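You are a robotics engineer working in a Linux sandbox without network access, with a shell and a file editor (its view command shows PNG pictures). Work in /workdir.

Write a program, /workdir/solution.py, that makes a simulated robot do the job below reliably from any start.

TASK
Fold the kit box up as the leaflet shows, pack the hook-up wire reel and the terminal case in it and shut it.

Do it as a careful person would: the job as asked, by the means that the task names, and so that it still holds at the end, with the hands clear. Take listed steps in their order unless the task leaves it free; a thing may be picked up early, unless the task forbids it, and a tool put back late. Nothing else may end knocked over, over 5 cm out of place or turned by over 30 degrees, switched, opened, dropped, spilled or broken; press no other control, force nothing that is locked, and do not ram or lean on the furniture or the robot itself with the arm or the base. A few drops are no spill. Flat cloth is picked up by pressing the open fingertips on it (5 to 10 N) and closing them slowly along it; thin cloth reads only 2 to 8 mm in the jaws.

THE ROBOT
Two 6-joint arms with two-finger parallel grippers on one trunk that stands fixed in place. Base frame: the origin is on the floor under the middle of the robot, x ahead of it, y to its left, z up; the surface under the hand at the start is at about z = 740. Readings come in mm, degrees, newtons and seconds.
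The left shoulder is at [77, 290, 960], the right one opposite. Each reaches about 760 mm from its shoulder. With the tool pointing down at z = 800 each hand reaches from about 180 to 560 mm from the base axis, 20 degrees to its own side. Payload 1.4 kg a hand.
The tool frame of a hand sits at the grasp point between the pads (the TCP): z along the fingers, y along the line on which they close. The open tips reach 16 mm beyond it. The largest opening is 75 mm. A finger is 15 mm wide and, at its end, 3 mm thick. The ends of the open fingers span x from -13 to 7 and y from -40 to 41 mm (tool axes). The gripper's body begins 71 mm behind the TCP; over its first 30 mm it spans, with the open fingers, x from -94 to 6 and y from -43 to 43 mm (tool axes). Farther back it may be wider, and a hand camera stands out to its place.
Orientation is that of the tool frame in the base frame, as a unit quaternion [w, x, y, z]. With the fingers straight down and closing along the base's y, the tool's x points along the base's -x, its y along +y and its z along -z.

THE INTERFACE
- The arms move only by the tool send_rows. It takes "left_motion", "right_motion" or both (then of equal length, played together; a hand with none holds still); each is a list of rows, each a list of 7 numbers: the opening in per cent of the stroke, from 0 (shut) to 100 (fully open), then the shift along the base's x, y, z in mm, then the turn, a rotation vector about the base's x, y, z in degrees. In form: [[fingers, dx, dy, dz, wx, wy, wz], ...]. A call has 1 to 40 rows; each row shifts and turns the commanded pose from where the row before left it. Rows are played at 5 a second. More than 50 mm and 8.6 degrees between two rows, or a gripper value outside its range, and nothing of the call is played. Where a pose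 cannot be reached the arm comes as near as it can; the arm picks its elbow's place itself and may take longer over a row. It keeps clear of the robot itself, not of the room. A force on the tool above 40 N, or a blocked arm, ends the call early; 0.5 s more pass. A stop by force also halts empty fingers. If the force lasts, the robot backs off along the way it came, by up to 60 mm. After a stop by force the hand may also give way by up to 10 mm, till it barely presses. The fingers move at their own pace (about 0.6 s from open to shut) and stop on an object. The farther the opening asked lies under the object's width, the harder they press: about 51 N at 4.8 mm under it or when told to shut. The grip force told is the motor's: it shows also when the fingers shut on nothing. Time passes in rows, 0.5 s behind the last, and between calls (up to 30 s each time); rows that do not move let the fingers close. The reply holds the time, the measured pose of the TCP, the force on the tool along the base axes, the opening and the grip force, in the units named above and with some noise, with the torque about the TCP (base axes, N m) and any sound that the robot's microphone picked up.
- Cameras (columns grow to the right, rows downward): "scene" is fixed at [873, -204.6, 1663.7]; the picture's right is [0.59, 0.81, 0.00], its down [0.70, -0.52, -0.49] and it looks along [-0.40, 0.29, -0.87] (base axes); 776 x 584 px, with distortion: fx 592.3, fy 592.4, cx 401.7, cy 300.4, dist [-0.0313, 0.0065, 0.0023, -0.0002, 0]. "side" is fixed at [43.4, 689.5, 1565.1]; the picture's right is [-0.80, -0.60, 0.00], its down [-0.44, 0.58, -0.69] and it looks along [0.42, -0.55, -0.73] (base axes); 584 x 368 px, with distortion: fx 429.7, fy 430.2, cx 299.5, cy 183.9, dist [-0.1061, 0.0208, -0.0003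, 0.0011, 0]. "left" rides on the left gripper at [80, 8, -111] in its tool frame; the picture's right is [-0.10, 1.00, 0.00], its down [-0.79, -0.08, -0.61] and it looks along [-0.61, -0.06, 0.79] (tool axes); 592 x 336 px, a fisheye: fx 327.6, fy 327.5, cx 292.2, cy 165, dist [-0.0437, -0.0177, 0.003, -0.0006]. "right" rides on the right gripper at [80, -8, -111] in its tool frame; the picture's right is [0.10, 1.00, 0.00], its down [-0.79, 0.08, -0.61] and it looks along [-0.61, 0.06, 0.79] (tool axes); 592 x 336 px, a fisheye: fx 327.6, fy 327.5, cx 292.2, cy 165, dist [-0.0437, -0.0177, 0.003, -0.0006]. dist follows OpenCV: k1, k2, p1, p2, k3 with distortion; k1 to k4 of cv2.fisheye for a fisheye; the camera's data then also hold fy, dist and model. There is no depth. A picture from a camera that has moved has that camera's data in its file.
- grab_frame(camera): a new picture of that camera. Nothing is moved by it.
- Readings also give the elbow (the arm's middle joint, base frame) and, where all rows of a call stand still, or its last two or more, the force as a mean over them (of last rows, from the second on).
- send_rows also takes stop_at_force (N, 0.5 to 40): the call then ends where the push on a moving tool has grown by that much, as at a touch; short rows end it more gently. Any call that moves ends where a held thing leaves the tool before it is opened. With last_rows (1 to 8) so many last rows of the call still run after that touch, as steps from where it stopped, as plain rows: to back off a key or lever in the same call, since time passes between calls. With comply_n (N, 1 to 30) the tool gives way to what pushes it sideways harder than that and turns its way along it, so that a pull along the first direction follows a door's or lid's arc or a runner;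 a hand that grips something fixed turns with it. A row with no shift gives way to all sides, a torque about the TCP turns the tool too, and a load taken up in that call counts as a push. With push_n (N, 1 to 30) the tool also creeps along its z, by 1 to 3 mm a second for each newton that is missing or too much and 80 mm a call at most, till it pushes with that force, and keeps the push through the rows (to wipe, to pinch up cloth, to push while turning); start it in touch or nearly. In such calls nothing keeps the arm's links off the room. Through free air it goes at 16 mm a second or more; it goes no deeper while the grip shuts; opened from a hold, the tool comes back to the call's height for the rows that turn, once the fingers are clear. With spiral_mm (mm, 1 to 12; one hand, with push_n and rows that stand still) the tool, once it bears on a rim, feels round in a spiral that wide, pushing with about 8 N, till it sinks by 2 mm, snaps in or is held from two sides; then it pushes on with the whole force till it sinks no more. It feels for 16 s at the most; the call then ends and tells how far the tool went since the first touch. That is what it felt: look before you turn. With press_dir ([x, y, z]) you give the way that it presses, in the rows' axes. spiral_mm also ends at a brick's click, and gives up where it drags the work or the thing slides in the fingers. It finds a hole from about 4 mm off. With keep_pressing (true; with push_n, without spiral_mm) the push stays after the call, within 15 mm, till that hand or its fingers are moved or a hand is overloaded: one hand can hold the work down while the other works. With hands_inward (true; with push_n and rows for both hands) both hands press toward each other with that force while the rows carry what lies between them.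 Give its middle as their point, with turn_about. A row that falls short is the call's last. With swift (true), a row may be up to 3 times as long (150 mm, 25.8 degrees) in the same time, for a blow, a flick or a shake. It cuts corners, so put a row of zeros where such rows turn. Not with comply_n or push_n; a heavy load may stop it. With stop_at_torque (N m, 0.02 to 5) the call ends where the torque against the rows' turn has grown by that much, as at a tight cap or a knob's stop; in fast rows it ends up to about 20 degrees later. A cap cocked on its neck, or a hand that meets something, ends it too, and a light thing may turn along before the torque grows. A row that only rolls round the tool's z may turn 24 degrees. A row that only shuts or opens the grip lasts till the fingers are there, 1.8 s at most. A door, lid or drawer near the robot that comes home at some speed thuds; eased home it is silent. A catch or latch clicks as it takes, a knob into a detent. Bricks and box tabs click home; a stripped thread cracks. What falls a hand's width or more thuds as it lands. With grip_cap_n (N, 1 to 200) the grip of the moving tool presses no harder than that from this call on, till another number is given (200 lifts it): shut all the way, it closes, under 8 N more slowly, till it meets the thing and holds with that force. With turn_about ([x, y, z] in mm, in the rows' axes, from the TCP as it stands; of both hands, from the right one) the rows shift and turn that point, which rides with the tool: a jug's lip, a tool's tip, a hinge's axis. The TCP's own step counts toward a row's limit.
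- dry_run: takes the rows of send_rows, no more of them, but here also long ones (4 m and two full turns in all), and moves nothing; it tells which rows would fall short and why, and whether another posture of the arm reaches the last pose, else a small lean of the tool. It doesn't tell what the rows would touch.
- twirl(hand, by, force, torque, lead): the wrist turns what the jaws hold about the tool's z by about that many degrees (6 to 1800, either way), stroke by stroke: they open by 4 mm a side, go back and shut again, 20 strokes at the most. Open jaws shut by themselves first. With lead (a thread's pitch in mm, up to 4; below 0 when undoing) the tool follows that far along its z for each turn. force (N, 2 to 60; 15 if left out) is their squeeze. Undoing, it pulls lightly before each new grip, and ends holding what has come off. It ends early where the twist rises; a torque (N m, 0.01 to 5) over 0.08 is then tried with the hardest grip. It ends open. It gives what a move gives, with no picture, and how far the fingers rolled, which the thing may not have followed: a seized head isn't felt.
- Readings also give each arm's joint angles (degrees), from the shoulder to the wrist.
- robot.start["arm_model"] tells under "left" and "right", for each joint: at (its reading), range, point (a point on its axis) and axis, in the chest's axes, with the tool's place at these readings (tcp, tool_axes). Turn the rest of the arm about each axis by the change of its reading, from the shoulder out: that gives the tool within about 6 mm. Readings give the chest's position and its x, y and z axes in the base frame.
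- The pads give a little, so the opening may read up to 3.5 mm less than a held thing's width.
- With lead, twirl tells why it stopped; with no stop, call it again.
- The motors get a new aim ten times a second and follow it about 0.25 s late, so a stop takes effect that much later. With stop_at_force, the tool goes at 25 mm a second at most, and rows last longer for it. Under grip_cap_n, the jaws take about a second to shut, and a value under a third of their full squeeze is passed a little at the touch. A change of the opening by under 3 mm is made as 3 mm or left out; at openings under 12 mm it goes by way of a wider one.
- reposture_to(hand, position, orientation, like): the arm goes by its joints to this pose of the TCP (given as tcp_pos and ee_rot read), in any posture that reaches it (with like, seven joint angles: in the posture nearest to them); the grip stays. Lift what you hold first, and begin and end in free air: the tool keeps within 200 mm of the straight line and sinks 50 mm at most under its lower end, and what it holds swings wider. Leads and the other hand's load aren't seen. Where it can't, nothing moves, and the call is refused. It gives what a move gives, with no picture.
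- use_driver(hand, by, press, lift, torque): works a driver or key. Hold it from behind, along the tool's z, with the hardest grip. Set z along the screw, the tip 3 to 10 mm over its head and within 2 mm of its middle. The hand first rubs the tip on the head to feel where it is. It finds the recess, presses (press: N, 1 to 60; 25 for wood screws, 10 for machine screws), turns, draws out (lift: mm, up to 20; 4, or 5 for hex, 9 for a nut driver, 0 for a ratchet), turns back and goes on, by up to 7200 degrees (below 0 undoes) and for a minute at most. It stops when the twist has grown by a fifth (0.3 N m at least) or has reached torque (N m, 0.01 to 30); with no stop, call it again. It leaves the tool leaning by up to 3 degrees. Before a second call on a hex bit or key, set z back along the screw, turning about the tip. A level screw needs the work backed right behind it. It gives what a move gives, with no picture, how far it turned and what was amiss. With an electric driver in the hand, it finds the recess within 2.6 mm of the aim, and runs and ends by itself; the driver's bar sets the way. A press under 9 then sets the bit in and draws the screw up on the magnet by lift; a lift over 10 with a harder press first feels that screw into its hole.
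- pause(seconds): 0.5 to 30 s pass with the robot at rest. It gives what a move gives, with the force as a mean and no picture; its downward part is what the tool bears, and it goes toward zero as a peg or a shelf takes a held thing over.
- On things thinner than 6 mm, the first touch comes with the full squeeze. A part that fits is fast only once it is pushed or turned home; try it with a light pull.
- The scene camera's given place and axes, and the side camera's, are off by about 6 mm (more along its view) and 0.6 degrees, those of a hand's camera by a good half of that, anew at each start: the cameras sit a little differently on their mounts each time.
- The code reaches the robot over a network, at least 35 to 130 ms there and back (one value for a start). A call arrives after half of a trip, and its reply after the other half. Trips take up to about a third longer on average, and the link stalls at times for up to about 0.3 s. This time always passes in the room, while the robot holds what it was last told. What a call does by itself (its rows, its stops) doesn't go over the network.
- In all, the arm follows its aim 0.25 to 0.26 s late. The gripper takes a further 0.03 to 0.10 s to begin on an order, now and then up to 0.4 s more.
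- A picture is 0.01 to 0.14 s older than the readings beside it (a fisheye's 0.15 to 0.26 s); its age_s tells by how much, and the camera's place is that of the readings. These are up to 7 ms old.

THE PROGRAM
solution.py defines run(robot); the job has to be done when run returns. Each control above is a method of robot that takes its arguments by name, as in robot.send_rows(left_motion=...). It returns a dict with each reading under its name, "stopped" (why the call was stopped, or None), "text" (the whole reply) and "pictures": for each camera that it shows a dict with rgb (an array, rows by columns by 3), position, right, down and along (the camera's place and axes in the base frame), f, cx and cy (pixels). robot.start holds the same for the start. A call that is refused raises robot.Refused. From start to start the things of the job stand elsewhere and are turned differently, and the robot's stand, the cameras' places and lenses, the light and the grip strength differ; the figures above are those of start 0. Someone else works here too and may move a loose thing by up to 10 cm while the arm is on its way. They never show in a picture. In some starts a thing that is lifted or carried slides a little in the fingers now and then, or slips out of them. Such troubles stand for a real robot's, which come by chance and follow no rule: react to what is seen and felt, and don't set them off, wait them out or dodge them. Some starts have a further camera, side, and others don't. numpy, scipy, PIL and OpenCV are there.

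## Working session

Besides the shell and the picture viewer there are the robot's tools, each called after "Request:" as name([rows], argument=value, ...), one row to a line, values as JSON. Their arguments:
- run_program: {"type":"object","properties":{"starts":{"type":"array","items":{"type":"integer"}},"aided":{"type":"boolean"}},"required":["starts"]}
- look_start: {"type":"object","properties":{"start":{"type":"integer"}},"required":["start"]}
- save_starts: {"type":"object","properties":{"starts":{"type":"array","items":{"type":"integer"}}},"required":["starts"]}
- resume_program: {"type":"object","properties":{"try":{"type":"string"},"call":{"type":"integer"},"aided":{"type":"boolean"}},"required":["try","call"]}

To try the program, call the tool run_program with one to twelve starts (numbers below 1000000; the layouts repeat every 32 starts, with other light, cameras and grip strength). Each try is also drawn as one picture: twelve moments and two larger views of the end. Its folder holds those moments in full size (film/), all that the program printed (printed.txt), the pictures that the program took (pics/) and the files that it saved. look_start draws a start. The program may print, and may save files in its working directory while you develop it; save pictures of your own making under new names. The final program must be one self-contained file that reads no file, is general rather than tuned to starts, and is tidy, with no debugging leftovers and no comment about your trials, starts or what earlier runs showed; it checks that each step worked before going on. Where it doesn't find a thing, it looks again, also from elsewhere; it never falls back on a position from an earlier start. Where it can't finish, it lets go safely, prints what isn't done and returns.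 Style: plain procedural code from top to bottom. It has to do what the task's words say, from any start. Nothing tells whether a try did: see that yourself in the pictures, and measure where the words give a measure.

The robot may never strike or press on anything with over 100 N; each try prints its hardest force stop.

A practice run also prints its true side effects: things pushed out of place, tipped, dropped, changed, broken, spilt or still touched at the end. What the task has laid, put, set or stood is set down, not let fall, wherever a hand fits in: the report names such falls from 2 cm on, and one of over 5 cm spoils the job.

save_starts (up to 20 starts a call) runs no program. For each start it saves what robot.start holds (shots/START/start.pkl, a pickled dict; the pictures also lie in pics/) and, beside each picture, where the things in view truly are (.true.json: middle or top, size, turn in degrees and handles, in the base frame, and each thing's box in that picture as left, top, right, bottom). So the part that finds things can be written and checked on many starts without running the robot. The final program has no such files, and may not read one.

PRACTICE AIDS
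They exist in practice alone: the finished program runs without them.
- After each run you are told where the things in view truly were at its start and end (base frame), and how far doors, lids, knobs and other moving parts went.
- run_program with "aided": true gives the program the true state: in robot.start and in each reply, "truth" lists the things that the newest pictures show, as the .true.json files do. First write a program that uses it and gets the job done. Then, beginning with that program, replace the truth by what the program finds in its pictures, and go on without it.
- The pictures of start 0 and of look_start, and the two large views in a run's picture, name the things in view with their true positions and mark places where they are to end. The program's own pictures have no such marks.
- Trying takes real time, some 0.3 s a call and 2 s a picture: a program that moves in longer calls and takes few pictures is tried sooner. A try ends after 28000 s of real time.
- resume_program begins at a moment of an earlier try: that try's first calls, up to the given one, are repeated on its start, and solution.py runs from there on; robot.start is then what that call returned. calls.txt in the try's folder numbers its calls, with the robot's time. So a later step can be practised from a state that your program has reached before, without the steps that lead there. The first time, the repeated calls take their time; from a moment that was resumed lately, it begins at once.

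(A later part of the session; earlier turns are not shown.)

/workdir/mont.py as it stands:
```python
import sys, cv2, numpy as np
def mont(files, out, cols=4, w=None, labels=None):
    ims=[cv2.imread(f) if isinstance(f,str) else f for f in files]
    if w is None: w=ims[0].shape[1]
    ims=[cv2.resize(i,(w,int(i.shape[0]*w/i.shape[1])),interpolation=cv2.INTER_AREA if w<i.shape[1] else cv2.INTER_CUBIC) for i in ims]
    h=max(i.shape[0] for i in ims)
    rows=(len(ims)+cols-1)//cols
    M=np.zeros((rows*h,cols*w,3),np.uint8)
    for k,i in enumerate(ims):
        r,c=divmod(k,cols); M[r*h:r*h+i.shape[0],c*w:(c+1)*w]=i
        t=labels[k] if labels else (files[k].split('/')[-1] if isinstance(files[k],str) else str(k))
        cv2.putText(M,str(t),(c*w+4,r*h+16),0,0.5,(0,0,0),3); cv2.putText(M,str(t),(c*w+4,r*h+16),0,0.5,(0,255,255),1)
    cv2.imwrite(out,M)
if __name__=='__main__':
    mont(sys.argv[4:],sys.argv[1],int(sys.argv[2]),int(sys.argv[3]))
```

```bash
cd /workdir; ls -R runs/003_start4; cut -c1-900 runs/003_start4/printed.txt; cat runs/003_start4/calls.txt
```

```text
runs/003_start4:
calls.txt
film
film.png
pics
printed.txt
solution.py

runs/003_start4/film:
00_0s.png
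01_0s.png
02_5s.png
03_5s.png
04_5s.png
05_5s.png
06_9s.png
07_9s.png
08_9s.png
09_9s.png
10_9s.png
11_9s.png

runs/003_start4/pics:
000_left.json
000_left.png
000_right.json
000_right.png
000_scene.json
000_scene.png
000_side.json
000_side.png
011_scene.json
011_scene.png
/workdir/runs/003_start4 solution.py ['.link', 'solution.py', 'printed.txt', 'pics'] True
['stopped', 'text', 'time', 'left_tcp_pos', 'left_ee_rot', 'left_contact_force', 'left_wrist_torque', 'left_gripper_width', 'left_gripper_force', 'left_joint angles', 'left_elbow', 'right_tcp_pos', 'right_ee_rot', 'right_contact_force', 'right_wrist_torque', 'right_gripper_width', 'right_gripper_force', 'right_joint angles', 'right_elbow', 'chest position', 'chest axes', 'truth', 'pictures', 'arm_model']
1.1297471523284912 time: 1.6
left_tcp_pos: [306.7, 84.3, 964.9]
left_ee_rot: [-0.002, 0.001, 1.0, 0.001]
left_contact_force: [-0.1, 0.3, 1.0]
left_wrist_torque: [0.0, 0.06, 0.02]
left_gripper_width: 75.0
left_gripper_force: 0.1
left_joint angles: [36.6, 20.1, 0.0, 84.3, 75.8, 90.0, 36.5]
left_elbow: [148.9, 234.0, 1208.0]
right_tcp_pos: [259.2, -468.2, 998.6]
right_ee_rot: [-0.003, 0.002, 1.0, -0.007]
right_contact_force: [-0.4, 0.4, -1.1]
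right_wrist_torque: [-0.01, -0.02, -0.02]
right_gripper_width: 75.0
right_gripper_force: 0.1
right_joint angles: [-34.2, 5.0, 0.0, 95.2, 79.6, 90.8, -34.0]
right_elbow: [95.9, -323.9, 1222.9]
left joints allow a turn about the tool's z of: [160.0, -80.0]
chest position: [0.1, -0.0, 960.1]
chest axes: [[1.0, 0.0, 0.0], [0.0, 1.0, 0.0], [0.0, 0.0, 1.0]] [] ['stopped', 'text', 'time', 'left_tcp_pos', 'left_ee_rot', 'left_contact_force', 'left_wrist_torque', 'left_gripper_width', 'left_gripper_force', 'left_joint angles', 'left_elbow', 'right_tcp_pos', 'right_ee_rot', 'right_contact_force', 'right_wrist_torque', 'right_gripper_width', 'right_gripper_force', 'right_joint angles', 'right_elbow', "left joints allow a turn about the tool's z of", 'chest position', 'chest axes', 'truth', 'pictures']
0.8622660636901855 [306.6, 84.3, 965.0] [-0.002, 0.001, 1.0, 0.001]
1.2477374076843262 [257.8, 86.1, 1004.0] [-0.013, 0.004, 1.0, 0.01]
0.5690083503723145 5.1 [258.3, 86.0, 1004.5] [-0.012, 0.004, 1.0, 0.01] [-0.2, -0.2, -0.7]
1.4589407444000244 5.9 [258.6, 86.2, 1004.9] [-0.012, 0.004, 1.0, 0.01] [0.3, 0.7, -0.2]
0.6609241962432861 6.6 [259.9, 85.5, 1006.1] [-0.01, 0.003, 1.0, 0.008] [0.0, -0.5, -0.8]
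0.5795023441314697 7.4 [260.5, 85.3, 1006.8] [-0.009, 0.002, 1.0, 0.007] [-0.8, 0.0, -0.4]
0.6052742004394531 8.2 [261.1, 85.3, 1007.8] [-0.008, 0.002, 1.0, 0.006] [-0.4, 1.2, -0.8]
0.6063568592071533 8.9 [261.0, 85.2, 1007.8] [-0.008, 0.002, 1.0, 0.006] [-0.7, 0.0, -1.0]
1.2784955501556396 taken ['scene'] ['stopped', 'text', 'taken', 'truth', 'pictures']
14 <class 'list'>
{'stopped': None, 'text': 'left hand would fall short: row 1 (row 1: joint 4 at its end (1 is at the shoulder); short by 441.0 mm and 0.0 degrees; no clear posture reaches the last pose from here)', 'left hand would fall short': 'row 1 (row 1: joint 4 at its end (1 is at the shoulder); short by 441.0 mm and 0.0 degrees; no clear posture reaches the last pose from here)', 'truth': [{'name': 'kit box', 'centre': [457.0, -38.0, 741.0], 'size': [163.0, 133.0, 3.0], 'yaw': -107.0, 'tilt': 0, 'foot_top_z': [740.0, 743.0]}, {'name': 'hook-up wire reel', 'centre': [452.0, -239.0, 749.0], 'size': [52.0, 52.0, 18.0], 'yaw': -101.0, 'tilt': 0, 'foot_top_z': [740.0, 758.0]}, {'name': 'kit box inside', 'top': [458.0, -38.0, 743.0], 'size': [136.0, 96.0], 'yaw': -107.0}, {'name': 'terminal case', 'centre': [416.0, 273.0, 749.0], 'size': [58.0, 40.0, 18.0], 'yaw': -70.0, 'tilt': 0, 'foot_top_z': [740.0
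1 1.6 s send_rows
2 2.8 s send_rows
3 4.3 s send_rows
4 5.1 s send_rows
5 5.9 s send_rows
6 6.6 s send_rows
7 7.4 s send_rows
8 8.2 s send_rows
9 8.9 s send_rows
10 9.0 s grab_frame
11 9.0 s dry_run
```

```bash
cd /workdir; cat > lib.py <<'E'
import numpy as np, pickle, os
from scipy.spatial.transform import Rotation as Ro
np.set_printoptions(precision=1,suppress=True,linewidth=200)
R0=np.diag([-1.,1,-1])
TIP=np.array([-3.,0,16])
def rx(a): return Ro.from_euler('x',a,degrees=True).as_matrix()
def ry(a): return Ro.from_euler('y',a,degrees=True).as_matrix()
def rz(a): return Ro.from_euler('z',a,degrees=True).as_matrix()
def q2R(q): return Ro.from_quat([q[1],q[2],q[3],q[0]]).as_matrix()
def rv(R): return Ro.from_matrix(R).as_rotvec(degrees=True)
def vr(v): return Ro.from_rotvec(v,degrees=True).as_matrix()
class S: pass
s=S()
def init(robot):
    s.robot=robot; s.r=robot.start; s.log=[]; s.n=0
    s.cmd={h:[np.array(s.r[h+'_tcp_pos'],float),q2R(s.r[h+'_ee_rot']),s.r[h+'_gripper_width']/0.75] for h in ('left','right')}
    for h in s.cmd: s.cmd[h][2]=float(np.clip(s.cmd[h][2],0,100))
def read(h): return np.array(s.r[h+'_tcp_pos'],float),q2R(s.r[h+'_ee_rot'])
def tip(h):
    p,R=read(h); return p+R@TIP
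def rows_for(h,wps,speed,wspeed):
    p,R,g=s.cmd[h]; segs=[]
    for w in wps:
        t,R1,g1=w
        if R1 is None: R1=R
        if g1 is None: g1=g
        p1=(np.array(t,float)-R1@TIP) if t is not None else p
        n=int(np.ceil(max(np.linalg.norm(p1-p)/speed,np.linalg.norm(rv(R1@R.T))/wspeed,1e-6)))
        segs.append((p,R,g,p1,R1,g1,n)); p,R,g=p1,R1,g1
    return segs
def move(left=None,right=None,speed=30,wspeed=8,hold=0,tag='',**kw):
    """left/right: lists of (tip,R,grip) of equal length"""
    H={h:rows_for(h,w,speed,wspeed) for h,w in (('left',left),('right',right)) if w}
    L=len(list(H.values())[0]); rows={h:[] for h in H}
    for k in range(L):
        n=max(H[h][k][6] for h in H)
        for h in H:
            p,R,g,p1,R1,g1,_=H[h][k]; w=rv(R1@R.T); t0=p+R@TIP; t1=p1+R1@TIP; q=p
            for i in range(1,n+1):
                Ri=vr(w*i/n)@R; qi=t0+(t1-t0)*i/n-Ri@TIP
                rows[h].append([float(g1),*(qi-q),*(w/n)]); q=qi
    for h in H:
        rows[h]+=[[rows[h][-1][0],0,0,0,0,0,0]]*hold
        s.cmd[h]=list(H[h][-1][3:6])
    N=len(list(rows.values())[0])
    for a in range(0,N,40):
        s.r=s.robot.send_rows(**{h+'_motion':[[float(x) for x in r] for r in rows[h][a:a+40]] for h in H},**kw); s.n+=1
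        if s.r['stopped'] or kw.get('push_n'):
            for h in H: s.cmd[h][:2]=read(h)
            if s.r['stopped']: break
    show(tag,list(H)); return s.r
def show(tag,hs=('left','right')):
    o=f'[{s.n}] {tag}'
    for h in hs:
        p,R=read(h); o+=f' {h[0]}: tip{tip(h)} err{p-s.cmd[h][0]} rot{rv(R@s.cmd[h][1].T)} F{np.array(s.r[h+"_contact_force"])} w{s.r[h+"_gripper_width"]}'
    extra=[l for l in s.r['text'].split('\n') if not l.startswith(('time','left_','right_','chest','left joints','right joints'))]
    print(o,extra or '')
def snap(*cams,tag=''):
    T={}
    for c in cams:
        r=s.robot.grab_frame(camera=c); s.n+=1
        for t in r.get('truth',[]): T[t['name']]=t
        s.log.append(dict(n=s.n,tag=tag,cam=c,pic=r['pictures'][c],truth=r.get('truth'),r={k:v for k,v in s.r.items() if k not in('pictures','truth','text')}))
    pickle.dump(s.log,open('log.pkl','wb'))
    print(f'[{s.n}] snap',tag,angles(T)); return T
def angles(T):
    o={''.join(w[0] for w in n[8:].split()):t['now'] for n,t in T.items() if 'now' in t}
    b=T.get('kit box')
    return f"box {b['centre']} {b['yaw']+90} tilt {b['tilt']} {o}" if b else str(o)
def frame(T):
    b=T['kit box']; return np.array([*b['centre'][:2],740.]),rz(b['yaw']+90)
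E
cat > solution.py <<'E'
import sys; sys.path.insert(0,'/workdir')
from lib import *
def run(robot):
    init(robot)
    T={t['name']:t for t in robot.start['truth']}
    c,B=frame(T); W=lambda u,v,z: c+B@np.array([u,v,z])
    RL=B@rx(-10)@ry(-10)@R0; RR=B@rx(20)@ry(-10)@R0
    move(left=[(W(0,150,120),RL,0)],right=[(W(0,-30,120),RR,0)],tag='above')
    snap('left','right','scene')
    move(left=[(W(0,150,30),RL,0)],right=[(W(0,-30,30),RR,0)],tag='low')
    snap('left','right')
    for z in (15,10,5,0,-5,-10,-15):
        move(right=[(W(0,-30,z),RR,0)],tag=f'z{z}',hold=2)
    for z in (15,10,5,0,-5):
        move(left=[(W(0,150,z),RL,0)],tag=f'z{z}',hold=2)
    snap('left','right','scene')
    for v in (140,135,130,125,120):
        move(left=[(W(0,v,-5),RL,0)],tag=f'v{v}',hold=2)
    snap('left','scene')
    for z,v in ((0,120),(5,120),(10,120),(20,117),(30,110),(38,95),(40,80),(35,65)):
        move(left=[(W(0,v,z),RL,0)],tag=f'v{v} z{z}',speed=5)
        snap('left')
    snap('scene','side')
    move(left=[(W(0,130,40),RL,0),(W(0,150,100),RL,0)],tag='away')
    snap('left','scene')
    robot.pause(seconds=20)
    snap('left')
E
```

```text
(no output)
```

Request:
run_program(starts=[0], aided=true)

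```text
start 0: the program ran to its end; ended at 55 s after 52 calls; force stops 0; side effects: kb is still touched; picture: runs/004_start0/film.png
truly, at the start (base frame, mm): kit box middle [400.0, -46.0, 741.0], turned -103.0 degrees; hook-up wire reel middle [387.0, -248.0, 749.0], turned -128.0 degrees; kit box inside top [401.0, -46.0, 743.0], turned -103.0 degrees; terminal case middle [378.0, 189.0, 749.0], turned -97.0 degrees; kit box right front ear middle [287.0, -129.0, 741.0], turned to -0.0 degrees (shut 90.0, open 0.0); kit box left front ear middle [333.0, 77.0, 741.0], turned to -0.0 degrees (shut 90.0, open 0.0); kit box right side middle [377.0, -149.0, 741.0], turned to -0.0 degrees (shut 90.0, open 0.0); kit box front wall middle [311.0, -26.0, 741.0], turned to -0.0 degrees (shut 90.0, open 0.0); kit box wall top middle [284.0, -20.0, 741.0], turned to -0.0 degrees (shut 90.0, open 0.0); kit box inner wall middle [258.0, -14.0, 741.0], turned to 0.0 degrees (shut 90.0, open 0.0); kit box left side middle [423.0, 57.0, 741.0], turned to -0.0 degrees (shut 90.0, open 0.0); kit box right back ear middle [465.0, -169.0, 741.0], turned to 0.0 degrees (shut 90.0, open 0.0); kit box back wall middle [488.0, -66.0, 741.0], turned to -0.0 degrees (shut 90.0, open 0.0); kit box left back ear middle [511.0, 37.0, 741.0], turned to 0.0 degrees (shut 90.0, open 0.0); kit box right lid wing middle [554.0, -178.0, 741.0], turned to 0.0 degrees (shut 90.0, open 0.0); kit box lid middle [572.0, -84.0, 741.0], turned to -0.0 degrees (shut 90.0, open 0.0)
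truly, at the end (base frame, mm): kit box middle [400.0, -45.0, 741.0], turned -103.0 degrees; hook-up wire reel middle [387.0, -248.0, 749.0], turned -128.0 degrees; kit box inside top [402.0, -46.0, 743.0], turned -103.0 degrees; terminal case middle [378.0, 189.0, 749.0], turned -97.0 degrees; kit box right side middle [377.0, -148.0, 741.0], turned to 0.0 degrees (shut 90.0, open 0.0); kit box front wall middle [312.0, -26.0, 741.0], turned to 0.0 degrees (shut 90.0, open 0.0); kit box back wall middle [489.0, -65.0, 741.0], turned to 0.0 degrees (shut 90.0, open 0.0); kit box wall top middle [285.0, -20.0, 742.0], turned to -0.0 degrees (shut 90.0, open 0.0); kit box right front ear middle [287.0, -128.0, 742.0], turned to 0.0 degrees (shut 90.0, open 0.0); kit box left side middle [423.0, 58.0, 741.0], turned to 0.0 degrees (shut 90.0, open 0.0); kit box right back ear middle [465.0, -168.0, 741.0], turned to 0.0 degrees (shut 90.0, open 0.0); kit box inner wall middle [259.0, -14.0, 742.0], turned to -0.0 degrees (shut 90.0, open 0.0); kit box left front ear middle [333.0, 78.0, 742.0], turned to -0.0 degrees (shut 90.0, open 0.0); kit box left back ear middle [511.0, 38.0, 741.0], turned to 0.0 degrees (shut 90.0, open 0.0); kit box lid middle [572.0, -84.0, 742.0], turned to -0.0 degrees (shut 90.0, open 0.0); kit box right lid wing middle [554.0, -177.0, 741.0], turned to 0.0 degrees (shut 90.0, open 0.0)
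truly, parts that move: kit box right front ear turns from 90 (shut) to 0 (open) degrees: -0 at the start, -0 to -0 on the way, 0 at the end; kit box left front ear turns from 90 (shut) to 0 (open) degrees: -0 at the start, -0 to -0 on the way, -0 at the end; kit box right side turns from 90 (shut) to 0 (open) degrees: -0 at the start, -0 to -0 on the way, 0 at the end; kit box front wall turns from 90 (shut) to 0 (open) degrees: -0 at the start, -0 to -0 on the way, 0 at the end; kit box wall top turns from 90 (shut) to 0 (open) degrees: -0 at the start, -0 to -0 on the way, -0 at the end; kit box inner wall turns from 90 (shut) to 0 (open) degrees: 0 at the start, 0 to 0 on the way, -0 at the end; kit box left side turns from 90 (shut) to 0 (open) degrees: -0 at the start, -0 to -0 on the way, 0 at the end; kit box right back ear turns from 90 (shut) to 0 (open) degrees: 0 at the start, 0 to 0 on the way, 0 at the end
rfe': 0.0, 'rbe': 0.0, 'iw': -0.0, 'llw': -0.0, 'l': -0.0}
[34] v120 z10 l: tip[427.8  76.  747.4] err[ 0.7  4.9 -2.6] rot[ 0.8 -0.3 -0.2] F[ 0.5 -0.3 -0.3] w0.0 
[35] snap  box [400.0, -46.0, 741.0] -13.0 tilt 0 {'ls': 0.0, 'rs': 0.0, 'fw': 0.0, 'lfe': -0.0, 'lbe': 0.0, 'bw': 0.0, 'wt': -0.0, 'rfe': 0.0, 'rbe': 0.0, 'iw': -0.0, 'llw': -0.0, 'l': -0.0}
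[36] v117 z20 l: tip[423.9  74.1 750.2] err[-2.3  5.8 -9.7] rot[1.1 0.5 0. ] F[-1.3 -0.3 -1.3] w0.0 
[37] snap  box [400.0, -46.0, 741.0] -13.0 tilt 0 {'ls': 0.0, 'rs': 0.0, 'fw': 0.0, 'lfe': -0.0, 'lbe': 0.0, 'bw': 0.0, 'wt': -0.0, 'rfe': 0.0, 'rbe': 0.0, 'iw': -0.0, 'l': -0.0, 'llw': -0.0}
[38] v110 z30 l: tip[422.2  67.5 759.9] err[ -2.4   6.1 -10. ] rot[ 1.   0.6 -0. ] F[ 0.1  0.8 -0.6] w0.0 
[39] snap  box [400.0, -46.0, 741.0] -13.0 tilt 0 {'ls': 0.0, 'rs': 0.0, 'fw': 0.0, 'lfe': -0.0, 'lbe': 0.0, 'bw': 0.0, 'wt': -0.0, 'rfe': 0.0, 'rbe': 0.0, 'iw': -0.0, 'l': -0.0, 'llw': -0.0}
[40] v95 z38 l: tip[419.8  51.3 769.1] err[-1.4  4.6 -8.8] rot[ 0.6  0.7 -0. ] F[ 0.4  0.5 -1.3] w0.0 
[41] snap  box [400.0, -46.0, 741.0] -13.0 tilt 0 {'ls': 0.0, 'rs': 0.0, 'fw': 0.0, 'lfe': -0.0, 'lbe': 0.0, 'bw': 0.0, 'wt': -0.0, 'rfe': 0.0, 'rbe': 0.0, 'iw': -0.0, 'l': -0.0, 'llw': -0.0}
[42] v80 z40 l: tip[417.3  34.9 775.8] err[-0.6  3.  -4.2] rot[ 0.1  0.4 -0.2] F[-2.1  2.1 -0.3] w0.0 
[43] snap  box [400.0, -46.0, 741.0] -13.0 tilt 0 {'ls': 0.0, 'rs': 0.0, 'fw': 0.0, 'lfe': -0.0, 'bw': 0.0, 'lbe': 0.0, 'wt': -0.0, 'rfe': 0.0, 'rbe': 0.0, 'iw': -0.0, 'l': -0.0, 'llw': -0.0}
[44] v65 z35 l: tip[416.8  17.8 779.9] err[2.1 0.7 4.8] rot[-0.7 -0.5 -0.3] F[-1.3  0.3 -0.2] w0.0 
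[45] snap  box [400.0, -46.0, 741.0] -13.0 tilt 0 {'ls': 0.0, 'rs': 0.0, 'fw': 0.0, 'bw': 0.0, 'lfe': -0.0, 'lbe': 0.0, 'wt': -0.0, 'rfe': 0.0, 'rbe': 0.0, 'iw': -0.0, 'llw': -0.0, 'l': -0.0}
[47] snap  box [400.0, -46.0, 741.0] -13.0 tilt 0 {'ls': 0.0, 'rs': 0.0, 'fw': 0.0, 'bw': 0.0, 'lfe': -0.0, 'lbe': 0.0, 'wt': -0.0, 'rfe': 0.0, 'rbe': 0.0, 'iw': -0.0, 'llw': -0.0, 'l': -0.0}
[48] away l: tip[431.1 101.2 830.4] err[-2.5  0.9 -9.5] rot[0.7 0.8 0.2] F[ 0.4  0.8 -0.9] w0.0 
[50] snap  box [400.0, -46.0, 741.0] -13.0 tilt 0 {'rs': 0.0, 'fw': 0.0, 'bw': 0.0, 'ls': 0.0, 'wt': -0.0, 'rfe': 0.0, 'rbe': 0.0, 'iw': -0.0, 'lfe': -0.0, 'lbe': 0.0, 'l': -0.0, 'rlw': 0.0}
[51] snap  box [400.0, -45.0, 741.0] -13.0 tilt 0 {'rs': 0.0, 'fw': 0.0, 'bw': 0.0, 'wt': -0.0, 'rfe': 0.0, 'ls': 0.0, 'rbe': 0.0, 'iw': -0.0, 'lfe': -0.0, 'lbe': 0.0, 'l': -0.0, 'rlw': 0.0}
```

```bash
cd /workdir; grep -v snap runs/004_start0/printed.txt | cut -c1-220 | head -24; ls runs/004_start0/pics/*.png | xargs -n1 basename | tr '\n' ' '; cd runs/004_start0/pics; python3 /workdir/mont.py /workdir/v/a.png 3 592 00[23]_*t.png 00[67]_*t.png 02[0-3]_*.png 029*.png 030*.png
```

```text
[1] above l: tip[429.6 101.1 861.9] err[-4.2  0.9  1.9] rot[0.3 0.  0.2] F[-2.7  0.6 -0.1] w0.0 r: tip[394.3 -73.8 865.3] err[0.8 1.4 5.2] rot[-0.3 -0.9  0.3] F[ 0.5 -0.1  0.3] w0.0 
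[5] low l: tip[437.2  97.4 777.5] err[ 3.1 -2.8  7.4] rot[ 0.  -1.   0.2] F[ 0.9 -0.6  0.7] w0.0 r: tip[395.3 -73.4 776.2] err[1.8 1.8 6.1] rot[-0.3 -0.9  0.3] F[ 0.3 -0.2  0.9] w0.0 
[8] z15 r: tip[394.7 -73.8 760.3] err[1.3 1.4 5.2] rot[-0.3 -0.7  0.2] F[0.  1.2 0.4] w0.0 
[9] z10 r: tip[394.9 -74.1 755.6] err[1.4 1.2 5.5] rot[-0.3 -0.8  0.1] F[ 0.3 -0.9  0.7] w0.0 
[10] z5 r: tip[395.  -74.  750.3] err[1.5 1.3 5.2] rot[-0.3 -0.8  0.1] F[0.8 0.2 1. ] w0.0 
[11] z0 r: tip[394.9 -74.3 744.6] err[1.4 1.  4.5] rot[-0.3 -0.8  0.1] F[-0.5  0.2  0.5] w0.0 
[12] z-5 r: tip[395.1 -74.1 739.7] err[1.6 1.2 4.6] rot[-0.3 -0.8  0.1] F[-0.2  0.2  0.1] w0.0 
[13] z-10 r: tip[395.5 -73.8 737.8] err[2.  1.5 7.7] rot[-0.3 -0.8  0.2] F[-0.6 -1.1  2.8] w0.0 
[14] z-15 r: tip[395.5 -73.6 737.4] err[ 2.1  1.6 12.3] rot[ 0.1 -0.8  0.1] F[-2.1 -2.2  5.9] w0.0 
[15] z15 l: tip[436.3  98.4 761.2] err[ 2.3 -1.8  6.2] rot[ 0.1 -0.6  0.2] F[ 1.2 -0.2  0.3] w0.0 
[16] z10 l: tip[437.1  98.4 756.7] err[ 3.1 -1.8  6.6] rot[ 0.  -0.7  0.3] F[ 0.5 -1.1  0.3] w0.0 
[17] z5 l: tip[436.6  98.3 751.5] err[ 2.6 -1.9  6.5] rot[ 0.  -0.6  0.3] F[-0.5 -0.7  0.4] w0.0 
[18] z0 l: tip[437.2  98.1 746.5] err[ 3.2 -2.1  6.5] rot[ 0.  -0.6  0.3] F[ 0.7 -0.1  0.4] w0.0 
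[19] z-5 l: tip[436.9  98.2 744.1] err[ 2.9 -2.   9. ] rot[ 0.  -0.7  0.3] F[ 0.  -0.3  3.8] w0.0 
[23] v140 l: tip[435.6  95.7 743.9] err[3.9 5.2 8.8] rot[ 0.  -0.7  0.2] F[-1.2  2.5  3.9] w0.0 
[24] v135 l: tip[435.4  95.1 744.1] err[4.8 9.4 9.1] rot[ 0.7 -0.8  0.2] F[-0.8  3.8  3.3] w0.0 
[25] v130 l: tip[435.3  94.4 743.9] err[ 5.8 13.4  8.9] rot[ 1.4 -0.9  0.4] F[-2.   3.1  4.2] w0.0 
[26] v125 l: tip[434.9  93.1 744. ] err[ 6.5 16.7  9. ] rot[ 2.1 -1.   0.6] F[-0.9  4.6  5.3] w0.0 
[27] v120 l: tip[434.1  89.1 744.1] err[ 6.8 17.5  9.1] rot[ 2.3 -1.2  0.6] F[-1.1  4.1  2.4] w0.0 
[30] v120 z0 l: tip[427.5  76.1 745.3] err[0.4 5.  5.3] rot[ 0.8 -0.5 -0.1] F[-1.2  0.   0.2] w0.0 
[32] v120 z5 l: tip[428.2  75.8 745.9] err[1.1 4.7 0.9] rot[ 0.7 -0.6 -0.3] F[-0.8  1.2 -0.3] w0.0 
[34] v120 z10 l: tip[427.8  76.  747.4] err[ 0.7  4.9 -2.6] rot[ 0.8 -0.3 -0.2] F[ 0.5 -0.3 -0.3] w0.0 
[36] v117 z20 l: tip[423.9  74.1 750.2] err[-2.3  5.8 -9.7] rot[1.1 0.5 0. ] F[-1.3 -0.3 -1.3] w0.0 
[38] v110 z30 l: tip[422.2  67.5 759.9] err[ -2.4   6.1 -10. ] rot[ 1.   0.6 -0. ] F[ 0.1  0.8 -0.6] w0.0 
000_left.png 000_right.png 000_scene.png 000_side.png 002_left.png 003_right.png 004_scene.png 006_left.png 007_right.png 022_left.png 023_right.png 024_scene.png 031_left.png 032_scene.png 034_left.png 036_left.png 038_left.png 040_left.png 042_left.png 045_left.png 047_left.png 049_left.png 050_scene.png 051_side.png 053_left.png 054_scene.png 057_left.png [ WARN:0@0.056] global loadsave.cpp:275 findDecoder imread_('029*.png'): can't open/read file: check file path/integrity
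[ WARN:0@0.056] global loadsave.cpp:275 findDecoder imread_('030*.png'): can't open/read file: check file path/integrity
Traceback (most recent call last):
  File "/workdir/mont.py", line 15, in <module>
    mont(sys.argv[4:],sys.argv[1],int(sys.argv[2]),int(sys.argv[3]))
    ~~~~^^^^^^^^^^^^^^^^^^^^^^^^^^^^^^^^^^^^^^^^^^^^^^^^^^^^^^^^^^^^
  File "/workdir/mont.py", line 5, in mont
    ims=[cv2.resize(i,(w,int(i.shape[0]*w/i.shape[1])),interpolation=cv2.INTER_AREA if w<i.shape[1] else cv2.INTER_CUBIC) for i in ims]
                             ^^^^^^^
AttributeError: 'NoneType' object has no attribute 'shape'
```

View /workdir/v/a.png

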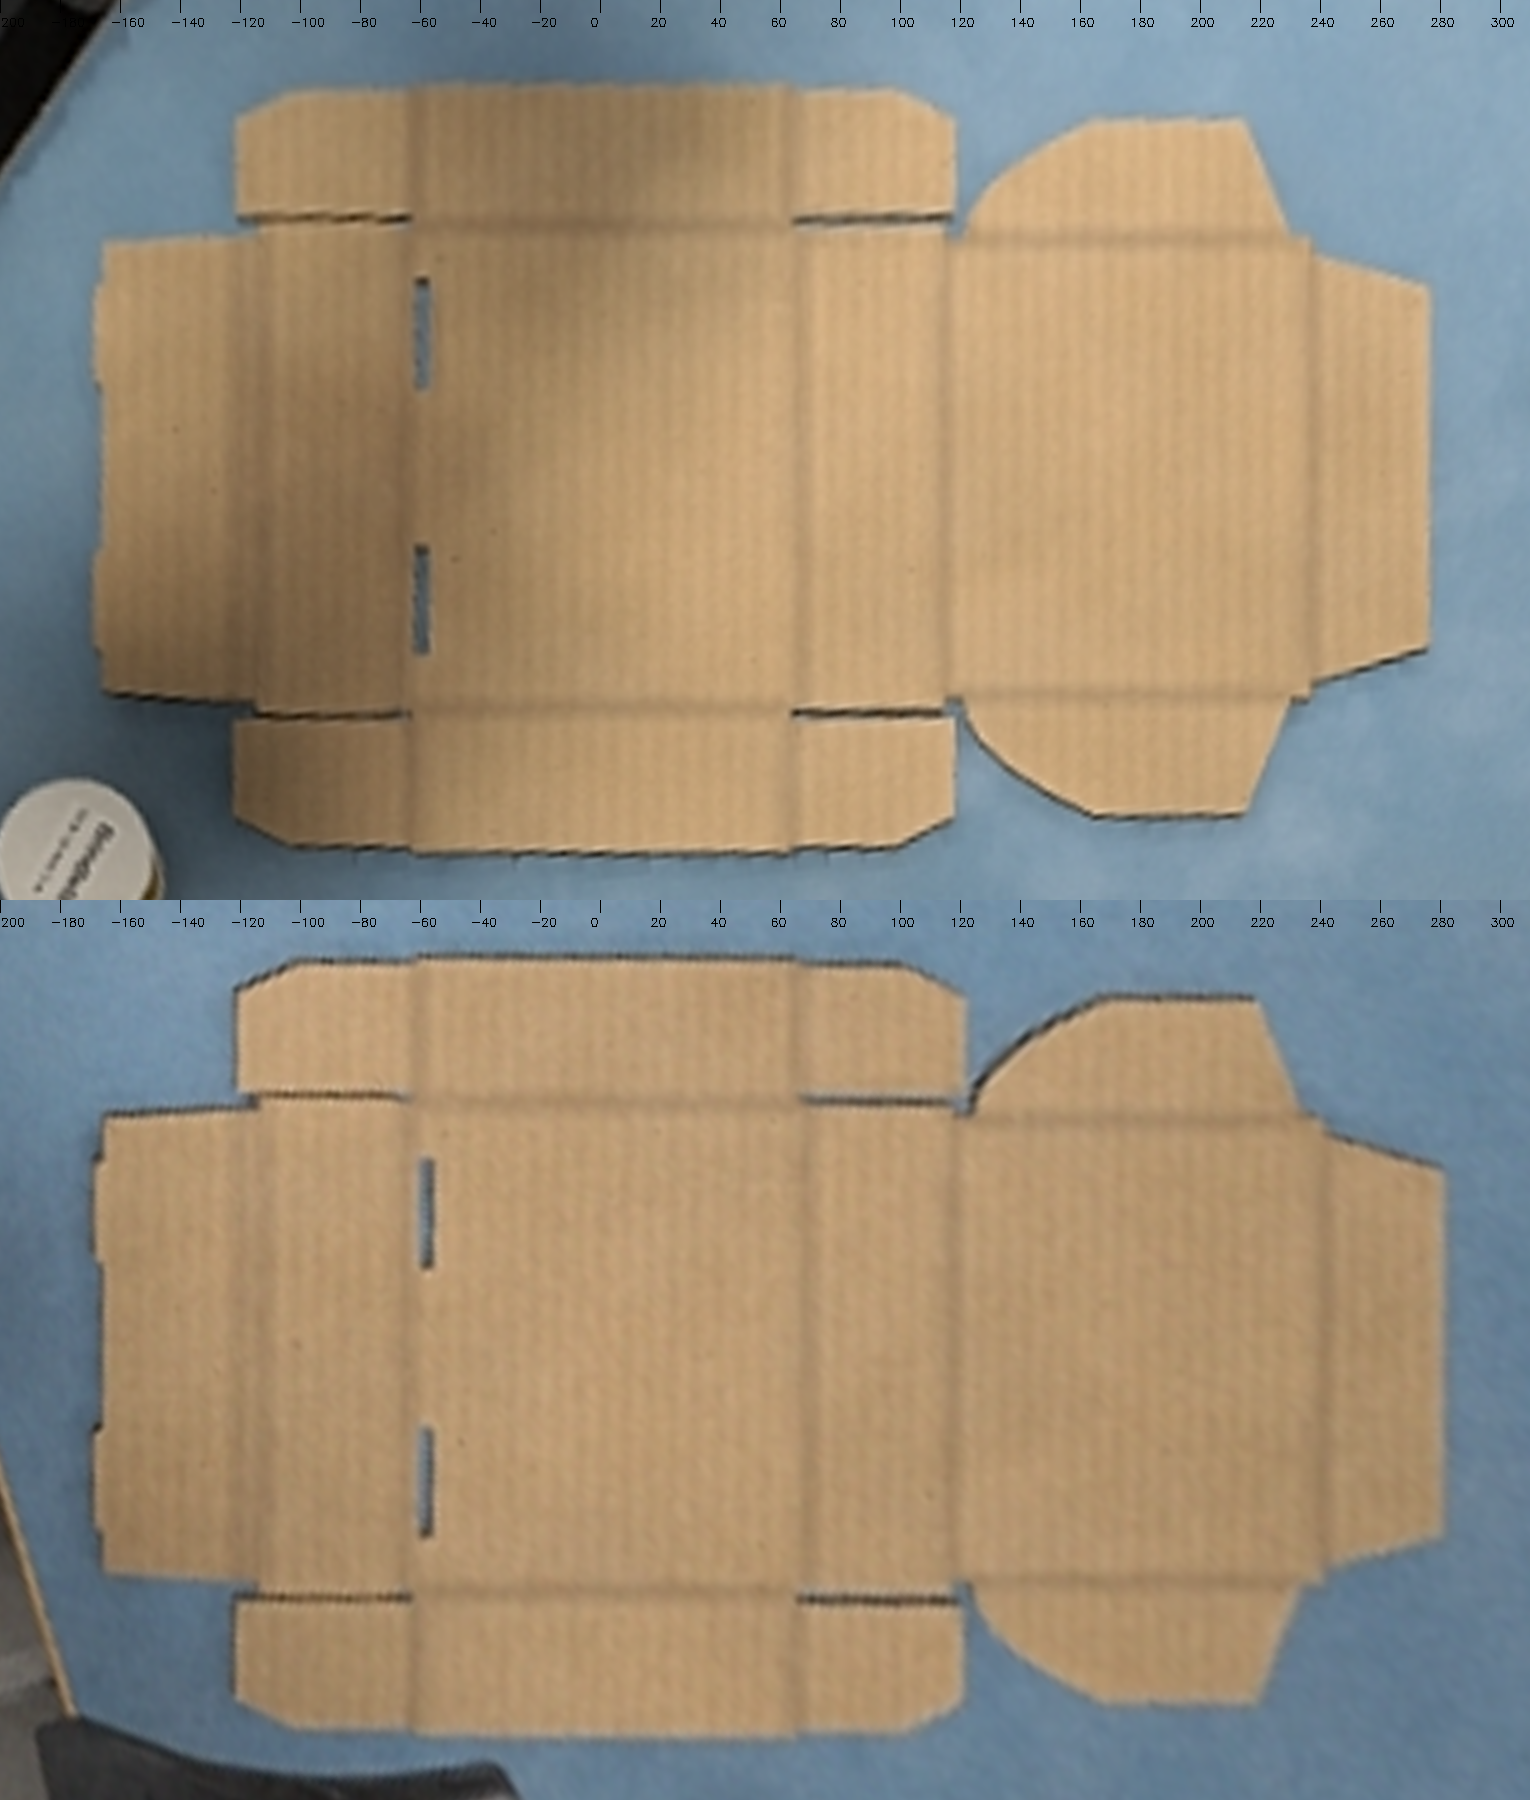

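```bash
cd /workdir/runs/004_start0/pics; rm /workdir/v/*; python3 /workdir/mont.py /workdir/v/a.png 3 592 002*.png 006*.png 022*.png 031*.png 034*.png 023*.png 032*.png 050*.png 051*.png
```

```text
(no output)
```

View /workdir/v/a.png

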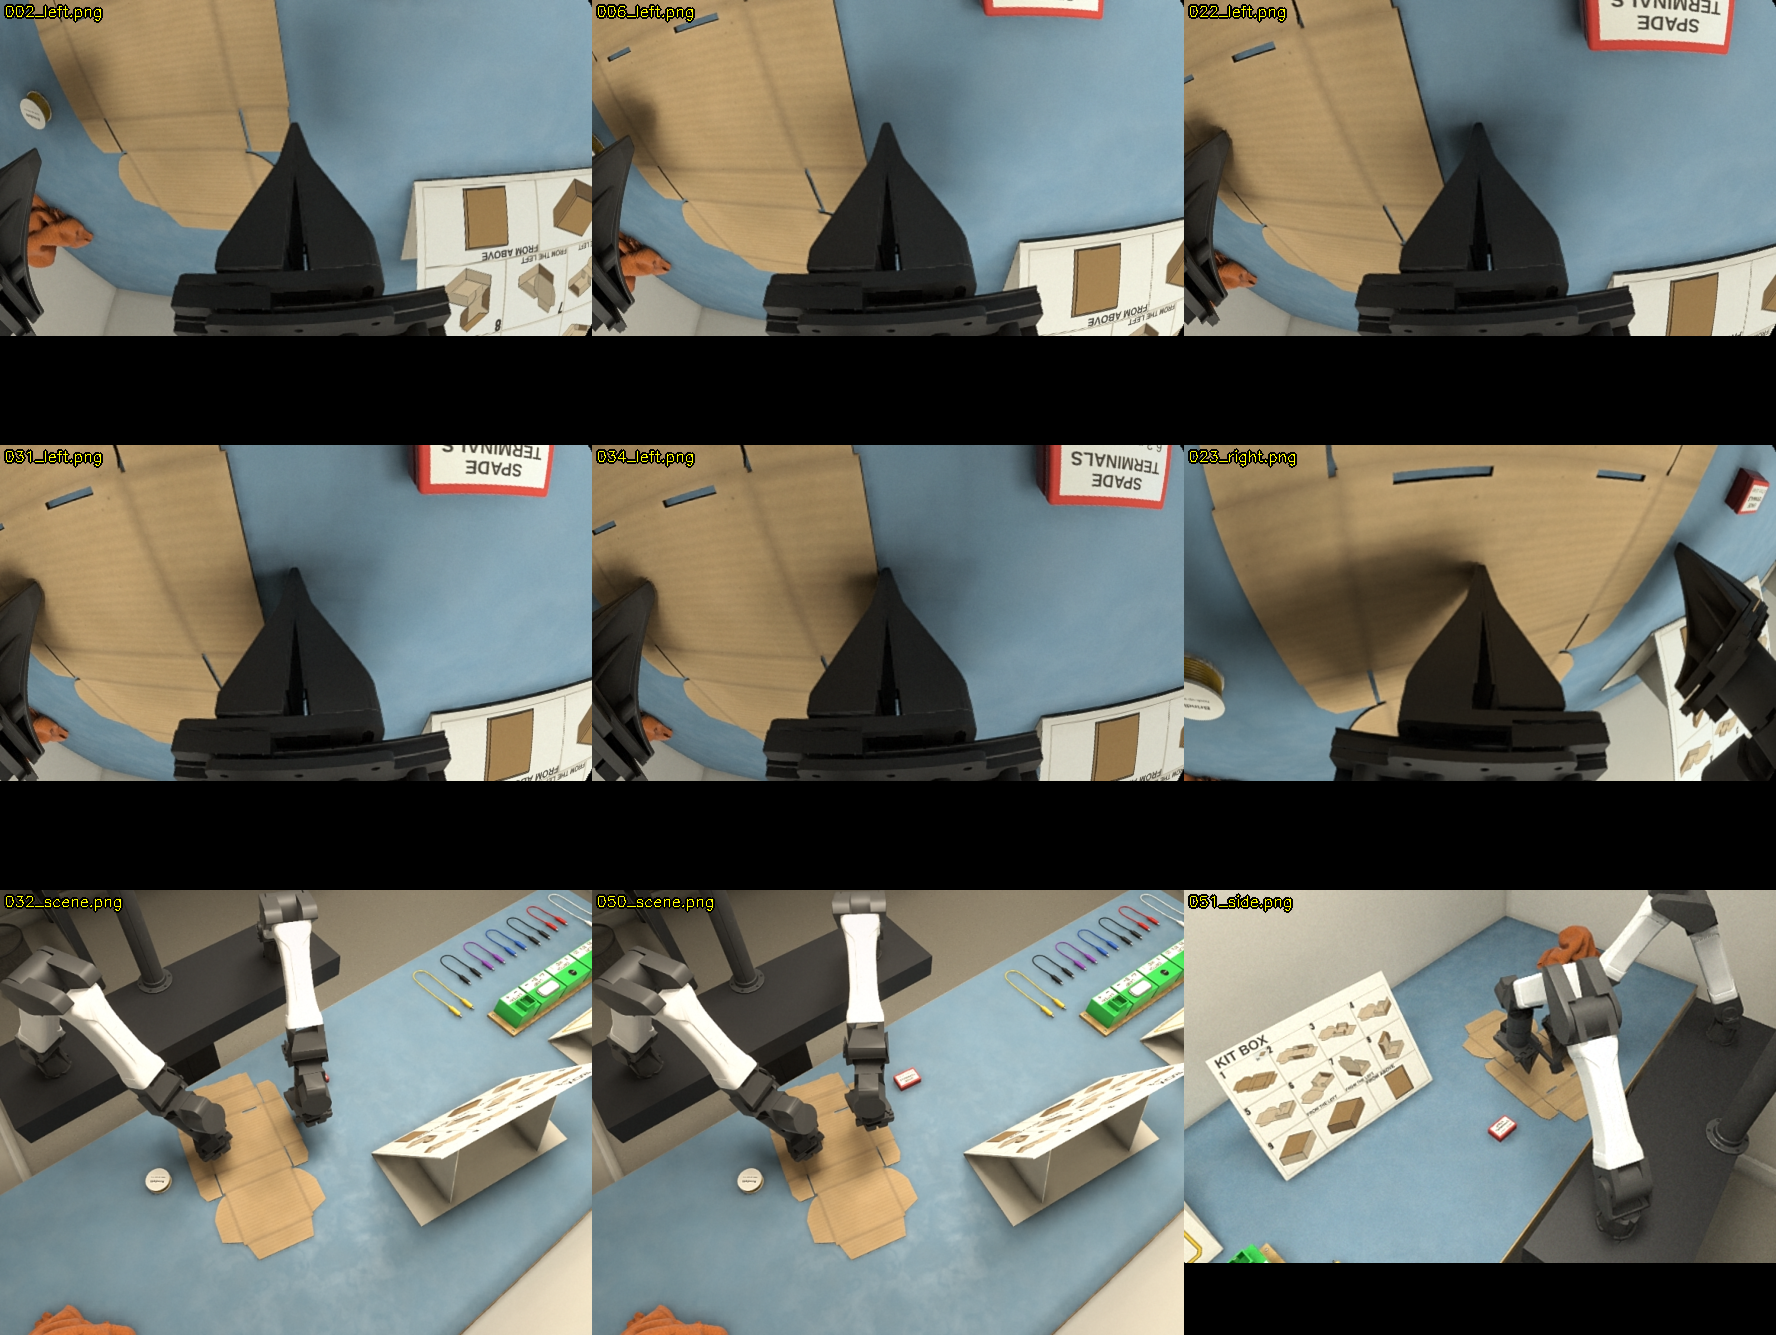

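```bash
cd /workdir; python3 - <<'E'
import re
t=open('lib.py').read()
t=t.replace("    show(tag,list(H)); return s.r","    s.moves.append(dict(n=s.n,tag=tag,cmd={h:[np.copy(x) for x in s.cmd[h]] for h in s.cmd},r={k:v for k,v in s.r.items() if k not in('pictures','truth','text')}))\n    show(tag,list(H)); return s.r")
t=t.replace("s.log=[];","s.log=[]; s.moves=[];")
t=t.replace("    pickle.dump(s.log,open('log.pkl','wb'))\n","    save()\n")
t=t.replace("print(","say(")
t+='''
def say(*a):
    with open('out.txt','a') as f: print(*a,file=f)
def save():
    pickle.dump(dict(log=s.log,moves=s.moves,model=s.robot.start.get('arm_model')),open('log.pkl','wb'))
'''
open('lib.py','w').write(t)
E
cat > solution.py <<'E'
import sys; sys.path.insert(0,'/workdir')
from lib import *
def run(robot):
    init(robot)
    T={t['name']:t for t in robot.start['truth']}
    c,B=frame(T); W=lambda u,v,z: c+B@np.array([u,v,z])
    RL=B@rx(-20)@ry(-10)@R0; RR=B@rx(20)@ry(-10)@R0
    move(left=[(W(0,150,120),RL,0),(W(0,140,20),RL,0)],right=[(W(0,-30,120),RR,0),(W(0,-30,20),RR,0)],tag='above')
    move(right=[(W(0,-30,-30),RR,0)],tag='hold',speed=10)
    move(left=[(W(0,140,-4),RL,0)],tag='down',speed=10)
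    for v in (120,110,100):
        move(left=[(W(0,v,-4),RL,0)],tag=f'v{v}',speed=10)
    snap('left')
    for z,v in ((5,100),(15,100),(22,100),(30,100),(38,95),(42,85),(42,70),(38,55),(32,45)):
        move(left=[(W(0,v,z),RL,0)],tag=f'v{v} z{z}',speed=5)
        snap('left')
    snap('scene','side')
    move(left=[(W(0,130,40),RL,0),(W(0,150,100),RL,0)],tag='away')
    snap('left','scene')
    robot.pause(seconds=20)
    snap('left')
E
```

```text
(no output)
```

Request:
run_program(starts=[0], aided=true)

```text
start 0: the program ran to its end; ended at 41 s after 32 calls; force stops 0; side effects: kb is still touched; picture: runs/005_start0/film.png
truly, at the start (base frame, mm): kit box middle [400.0, -46.0, 741.0], turned -103.0 degrees; hook-up wire reel middle [387.0, -248.0, 749.0], turned -128.0 degrees; kit box inside top [401.0, -46.0, 743.0], turned -103.0 degrees; terminal case middle [378.0, 189.0, 749.0], turned -97.0 degrees; kit box right front ear middle [287.0, -129.0, 741.0], turned to -0.0 degrees (shut 90.0, open 0.0); kit box left front ear middle [333.0, 77.0, 741.0], turned to -0.0 degrees (shut 90.0, open 0.0); kit box right side middle [377.0, -149.0, 741.0], turned to -0.0 degrees (shut 90.0, open 0.0); kit box front wall middle [311.0, -26.0, 741.0], turned to -0.0 degrees (shut 90.0, open 0.0); kit box wall top middle [284.0, -20.0, 741.0], turned to -0.0 degrees (shut 90.0, open 0.0); kit box inner wall middle [258.0, -14.0, 741.0], turned to 0.0 degrees (shut 90.0, open 0.0); kit box left side middle [423.0, 57.0, 741.0], turned to -0.0 degrees (shut 90.0, open 0.0); kit box right back ear middle [465.0, -169.0, 741.0], turned to 0.0 degrees (shut 90.0, open 0.0); kit box back wall middle [488.0, -66.0, 741.0], turned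 to -0.0 degrees (shut 90.0, open 0.0); kit box left back ear middle [511.0, 37.0, 741.0], turned to 0.0 degrees (shut 90.0, open 0.0); kit box right lid wing middle [554.0, -178.0, 741.0], turned to 0.0 degrees (shut 90.0, open 0.0); kit box lid middle [572.0, -84.0, 741.0], turned to -0.0 degrees (shut 90.0, open 0.0)
truly, at the end (base frame, mm): kit box middle [402.0, -44.0, 741.0], turned -102.0 degrees; hook-up wire reel middle [387.0, -248.0, 749.0], turned -128.0 degrees; kit box inside top [403.0, -44.0, 743.0], turned -102.0 degrees; terminal case middle [378.0, 189.0, 749.0], turned -97.0 degrees; kit box right side middle [379.0, -147.0, 742.0], turned to 0.0 degrees (shut 90.0, open 0.0); kit box front wall middle [313.0, -24.0, 742.0], turned to 0.0 degrees (shut 90.0, open 0.0); kit box back wall middle [490.0, -63.0, 741.0], turned to 0.0 degrees (shut 90.0, open 0.0); kit box left side middle [424.0, 60.0, 742.0], turned to 1.2 degrees (shut 90.0, open 0.0); kit box wall top middle [286.0, -18.0, 742.0], turned to -0.0 degrees (shut 90.0, open 0.0); kit box right front ear middle [288.0, -127.0, 742.0], turned to 0.0 degrees (shut 90.0, open 0.0); kit box right back ear middle [467.0, -166.0, 742.0], turned to 0.0 degrees (shut 90.0, open 0.0); kit box inner wall middle [260.0, -12.0, 742.0], turned to -0.0 degrees (shut 90.0, open 0.0); kit box left front ear middle [334.0, 79.0, 742.0], turned to 0.0 degrees (shut 90.0, open 0.0); kit box left back ear middle [512.0, 40.0, 742.0], turned to 0.0 degrees (shut 90.0, open 0.0); kit box lid middle [574.0, -82.0, 742.0], turned to -0.0 degrees (shut 90.0, open 0.0); kit box right lid wing middle [556.0, -175.0, 741.0], turned to 0.0 degrees (shut 90.0, open 0.0)
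truly, parts that move: kit box right front ear turns from 90 (shut) to 0 (open) degrees: -0 at the start, -0 to -0 on the way, 0 at the end; kit box left front ear turns from 90 (shut) to 0 (open) degrees: -0 at the start, -0 to -0 on the way, 0 at the end; kit box right side turns from 90 (shut) to 0 (open) degrees: -0 at the start, -0 to -0 on the way, 0 at the end; kit box front wall turns from 90 (shut) to 0 (open) degrees: -0 at the start, -0 to -0 on the way, 0 at the end; kit box wall top turns from 90 (shut) to 0 (open) degrees: -0 at the start, -0 to -0 on the way, -0 at the end; kit box inner wall turns from 90 (shut) to 0 (open) degrees: 0 at the start, 0 to 0 on the way, -0 at the end; kit box left side turns from 90 (shut) to 0 (open) degrees: -0 at the start, -0 to 1.3 on the way, 1.2 at the end; kit box right back ear turns from 90 (shut) to 0 (open) degrees: 0 at the start, 0 to 0 on the way, 0 at the end
```

```bash
cd /workdir/runs/005_start0; cut -c1-150 out.txt | head -12; cd pics; ls *.png | tr '\n' ' '; rm -f /workdir/v/*; python3 - <<'E'
import sys,glob,cv2; sys.path.insert(0,'/workdir')
from mont import mont
f=sorted(glob.glob('*left.png'))[1:5]
mont([cv2.imread(x)[70:190,220:360] for x in f],'/workdir/v/a.png',4,420,f)
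E
```

```text
[1] above l: tip[435.9  92.9 765.9] err[4.2 2.5 5.8] rot[-0.1 -0.9 -0.1] F[-1.2  0.5  0.7] w0.0 r: tip[395.3 -73.1 764.5] err[1.9 2.1 4.5] rot[-0.3 -0
[2] hold r: tip[395.9 -70.6 736.7] err[ 2.6  4.2 26.6] rot[ 1.5 -0.3  0.5] F[-5.  -6.1 16.7] w0.0 
[3] down l: tip[435.9  92.1 745. ] err[4.2 1.7 8.9] rot[-0.1 -0.9 -0.2] F[0.2 2.5 5.4] w0.0 
[4] v120 l: tip[435.5  90.2 744.8] err[ 8.2 18.8  8.9] rot[ 1.7 -0.8  1.1] F[-1.1  5.9  6.9] w0.0 
[5] v110 l: tip[433.9  78.5 745.2] err[ 8.8 16.7  9.4] rot[ 2.3 -1.3  1. ] F[-0.3  2.1  2.2] w0.0 
[6] v100 l: tip[432.5  72.9 745.1] err[ 9.6 20.8  9.3] rot[ 2.4 -1.2  1.1] F[-0.7  6.1  6.3] w0.0 
[7] snap  box [401.0, -45.0, 741.0] -13.0 tilt 0 {'ls': 0.0, 'rs': 0.0, 'fw': 0.0, 'lbe': 0.0, 'lfe': 0.0, 'bw': 0.0, 'wt': -0.0, 'rfe': 0.0, 'rbe': 0
[8] v100 z5 l: tip[432.6  72.8 746. ] err[ 9.7 20.7  1.2] rot[ 2.5 -1.3  1. ] F[0.3 6.  3. ] w0.0 
[9] snap  box [401.0, -45.0, 741.0] -13.0 tilt 0 {'ls': 0.0, 'rs': 0.0, 'fw': 0.0, 'lbe': 0.0, 'lfe': 0.0, 'bw': 0.0, 'wt': -0.0, 'rfe': 0.0, 'rbe': 0
[10] v100 z15 l: tip[432.9  73.  746.9] err[ 9.9 20.8 -7.9] rot[ 2.6 -1.4  1. ] F[ 0.9  3.9 -1.3] w0.0 
[11] snap  box [401.0, -45.0, 741.0] -13.0 tilt 0 {'ls': 0.0, 'rs': 0.0, 'fw': 0.0, 'lbe': 0.0, 'lfe': 0.0, 'bw': 0.0, 'wt': -0.0, 'rfe': 0.0, 'rbe': 
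[12] v100 z22 l: tip[432.8  73.  748. ] err[  9.8  20.7 -13.8] rot[ 3.2 -1.6  1. ] F[ 1.8  5.6 -0.9] w0.0 
000_left.png 000_right.png 000_scene.png 000_side.png 008_left.png 010_left.png 012_left.png 015_left.png 017_left.png 019_left.png 021_left.png 023_left.png 026_left.png 028_left.png 029_scene.png 030_side.png 032_left.png 033_scene.png 036_left.png 
```

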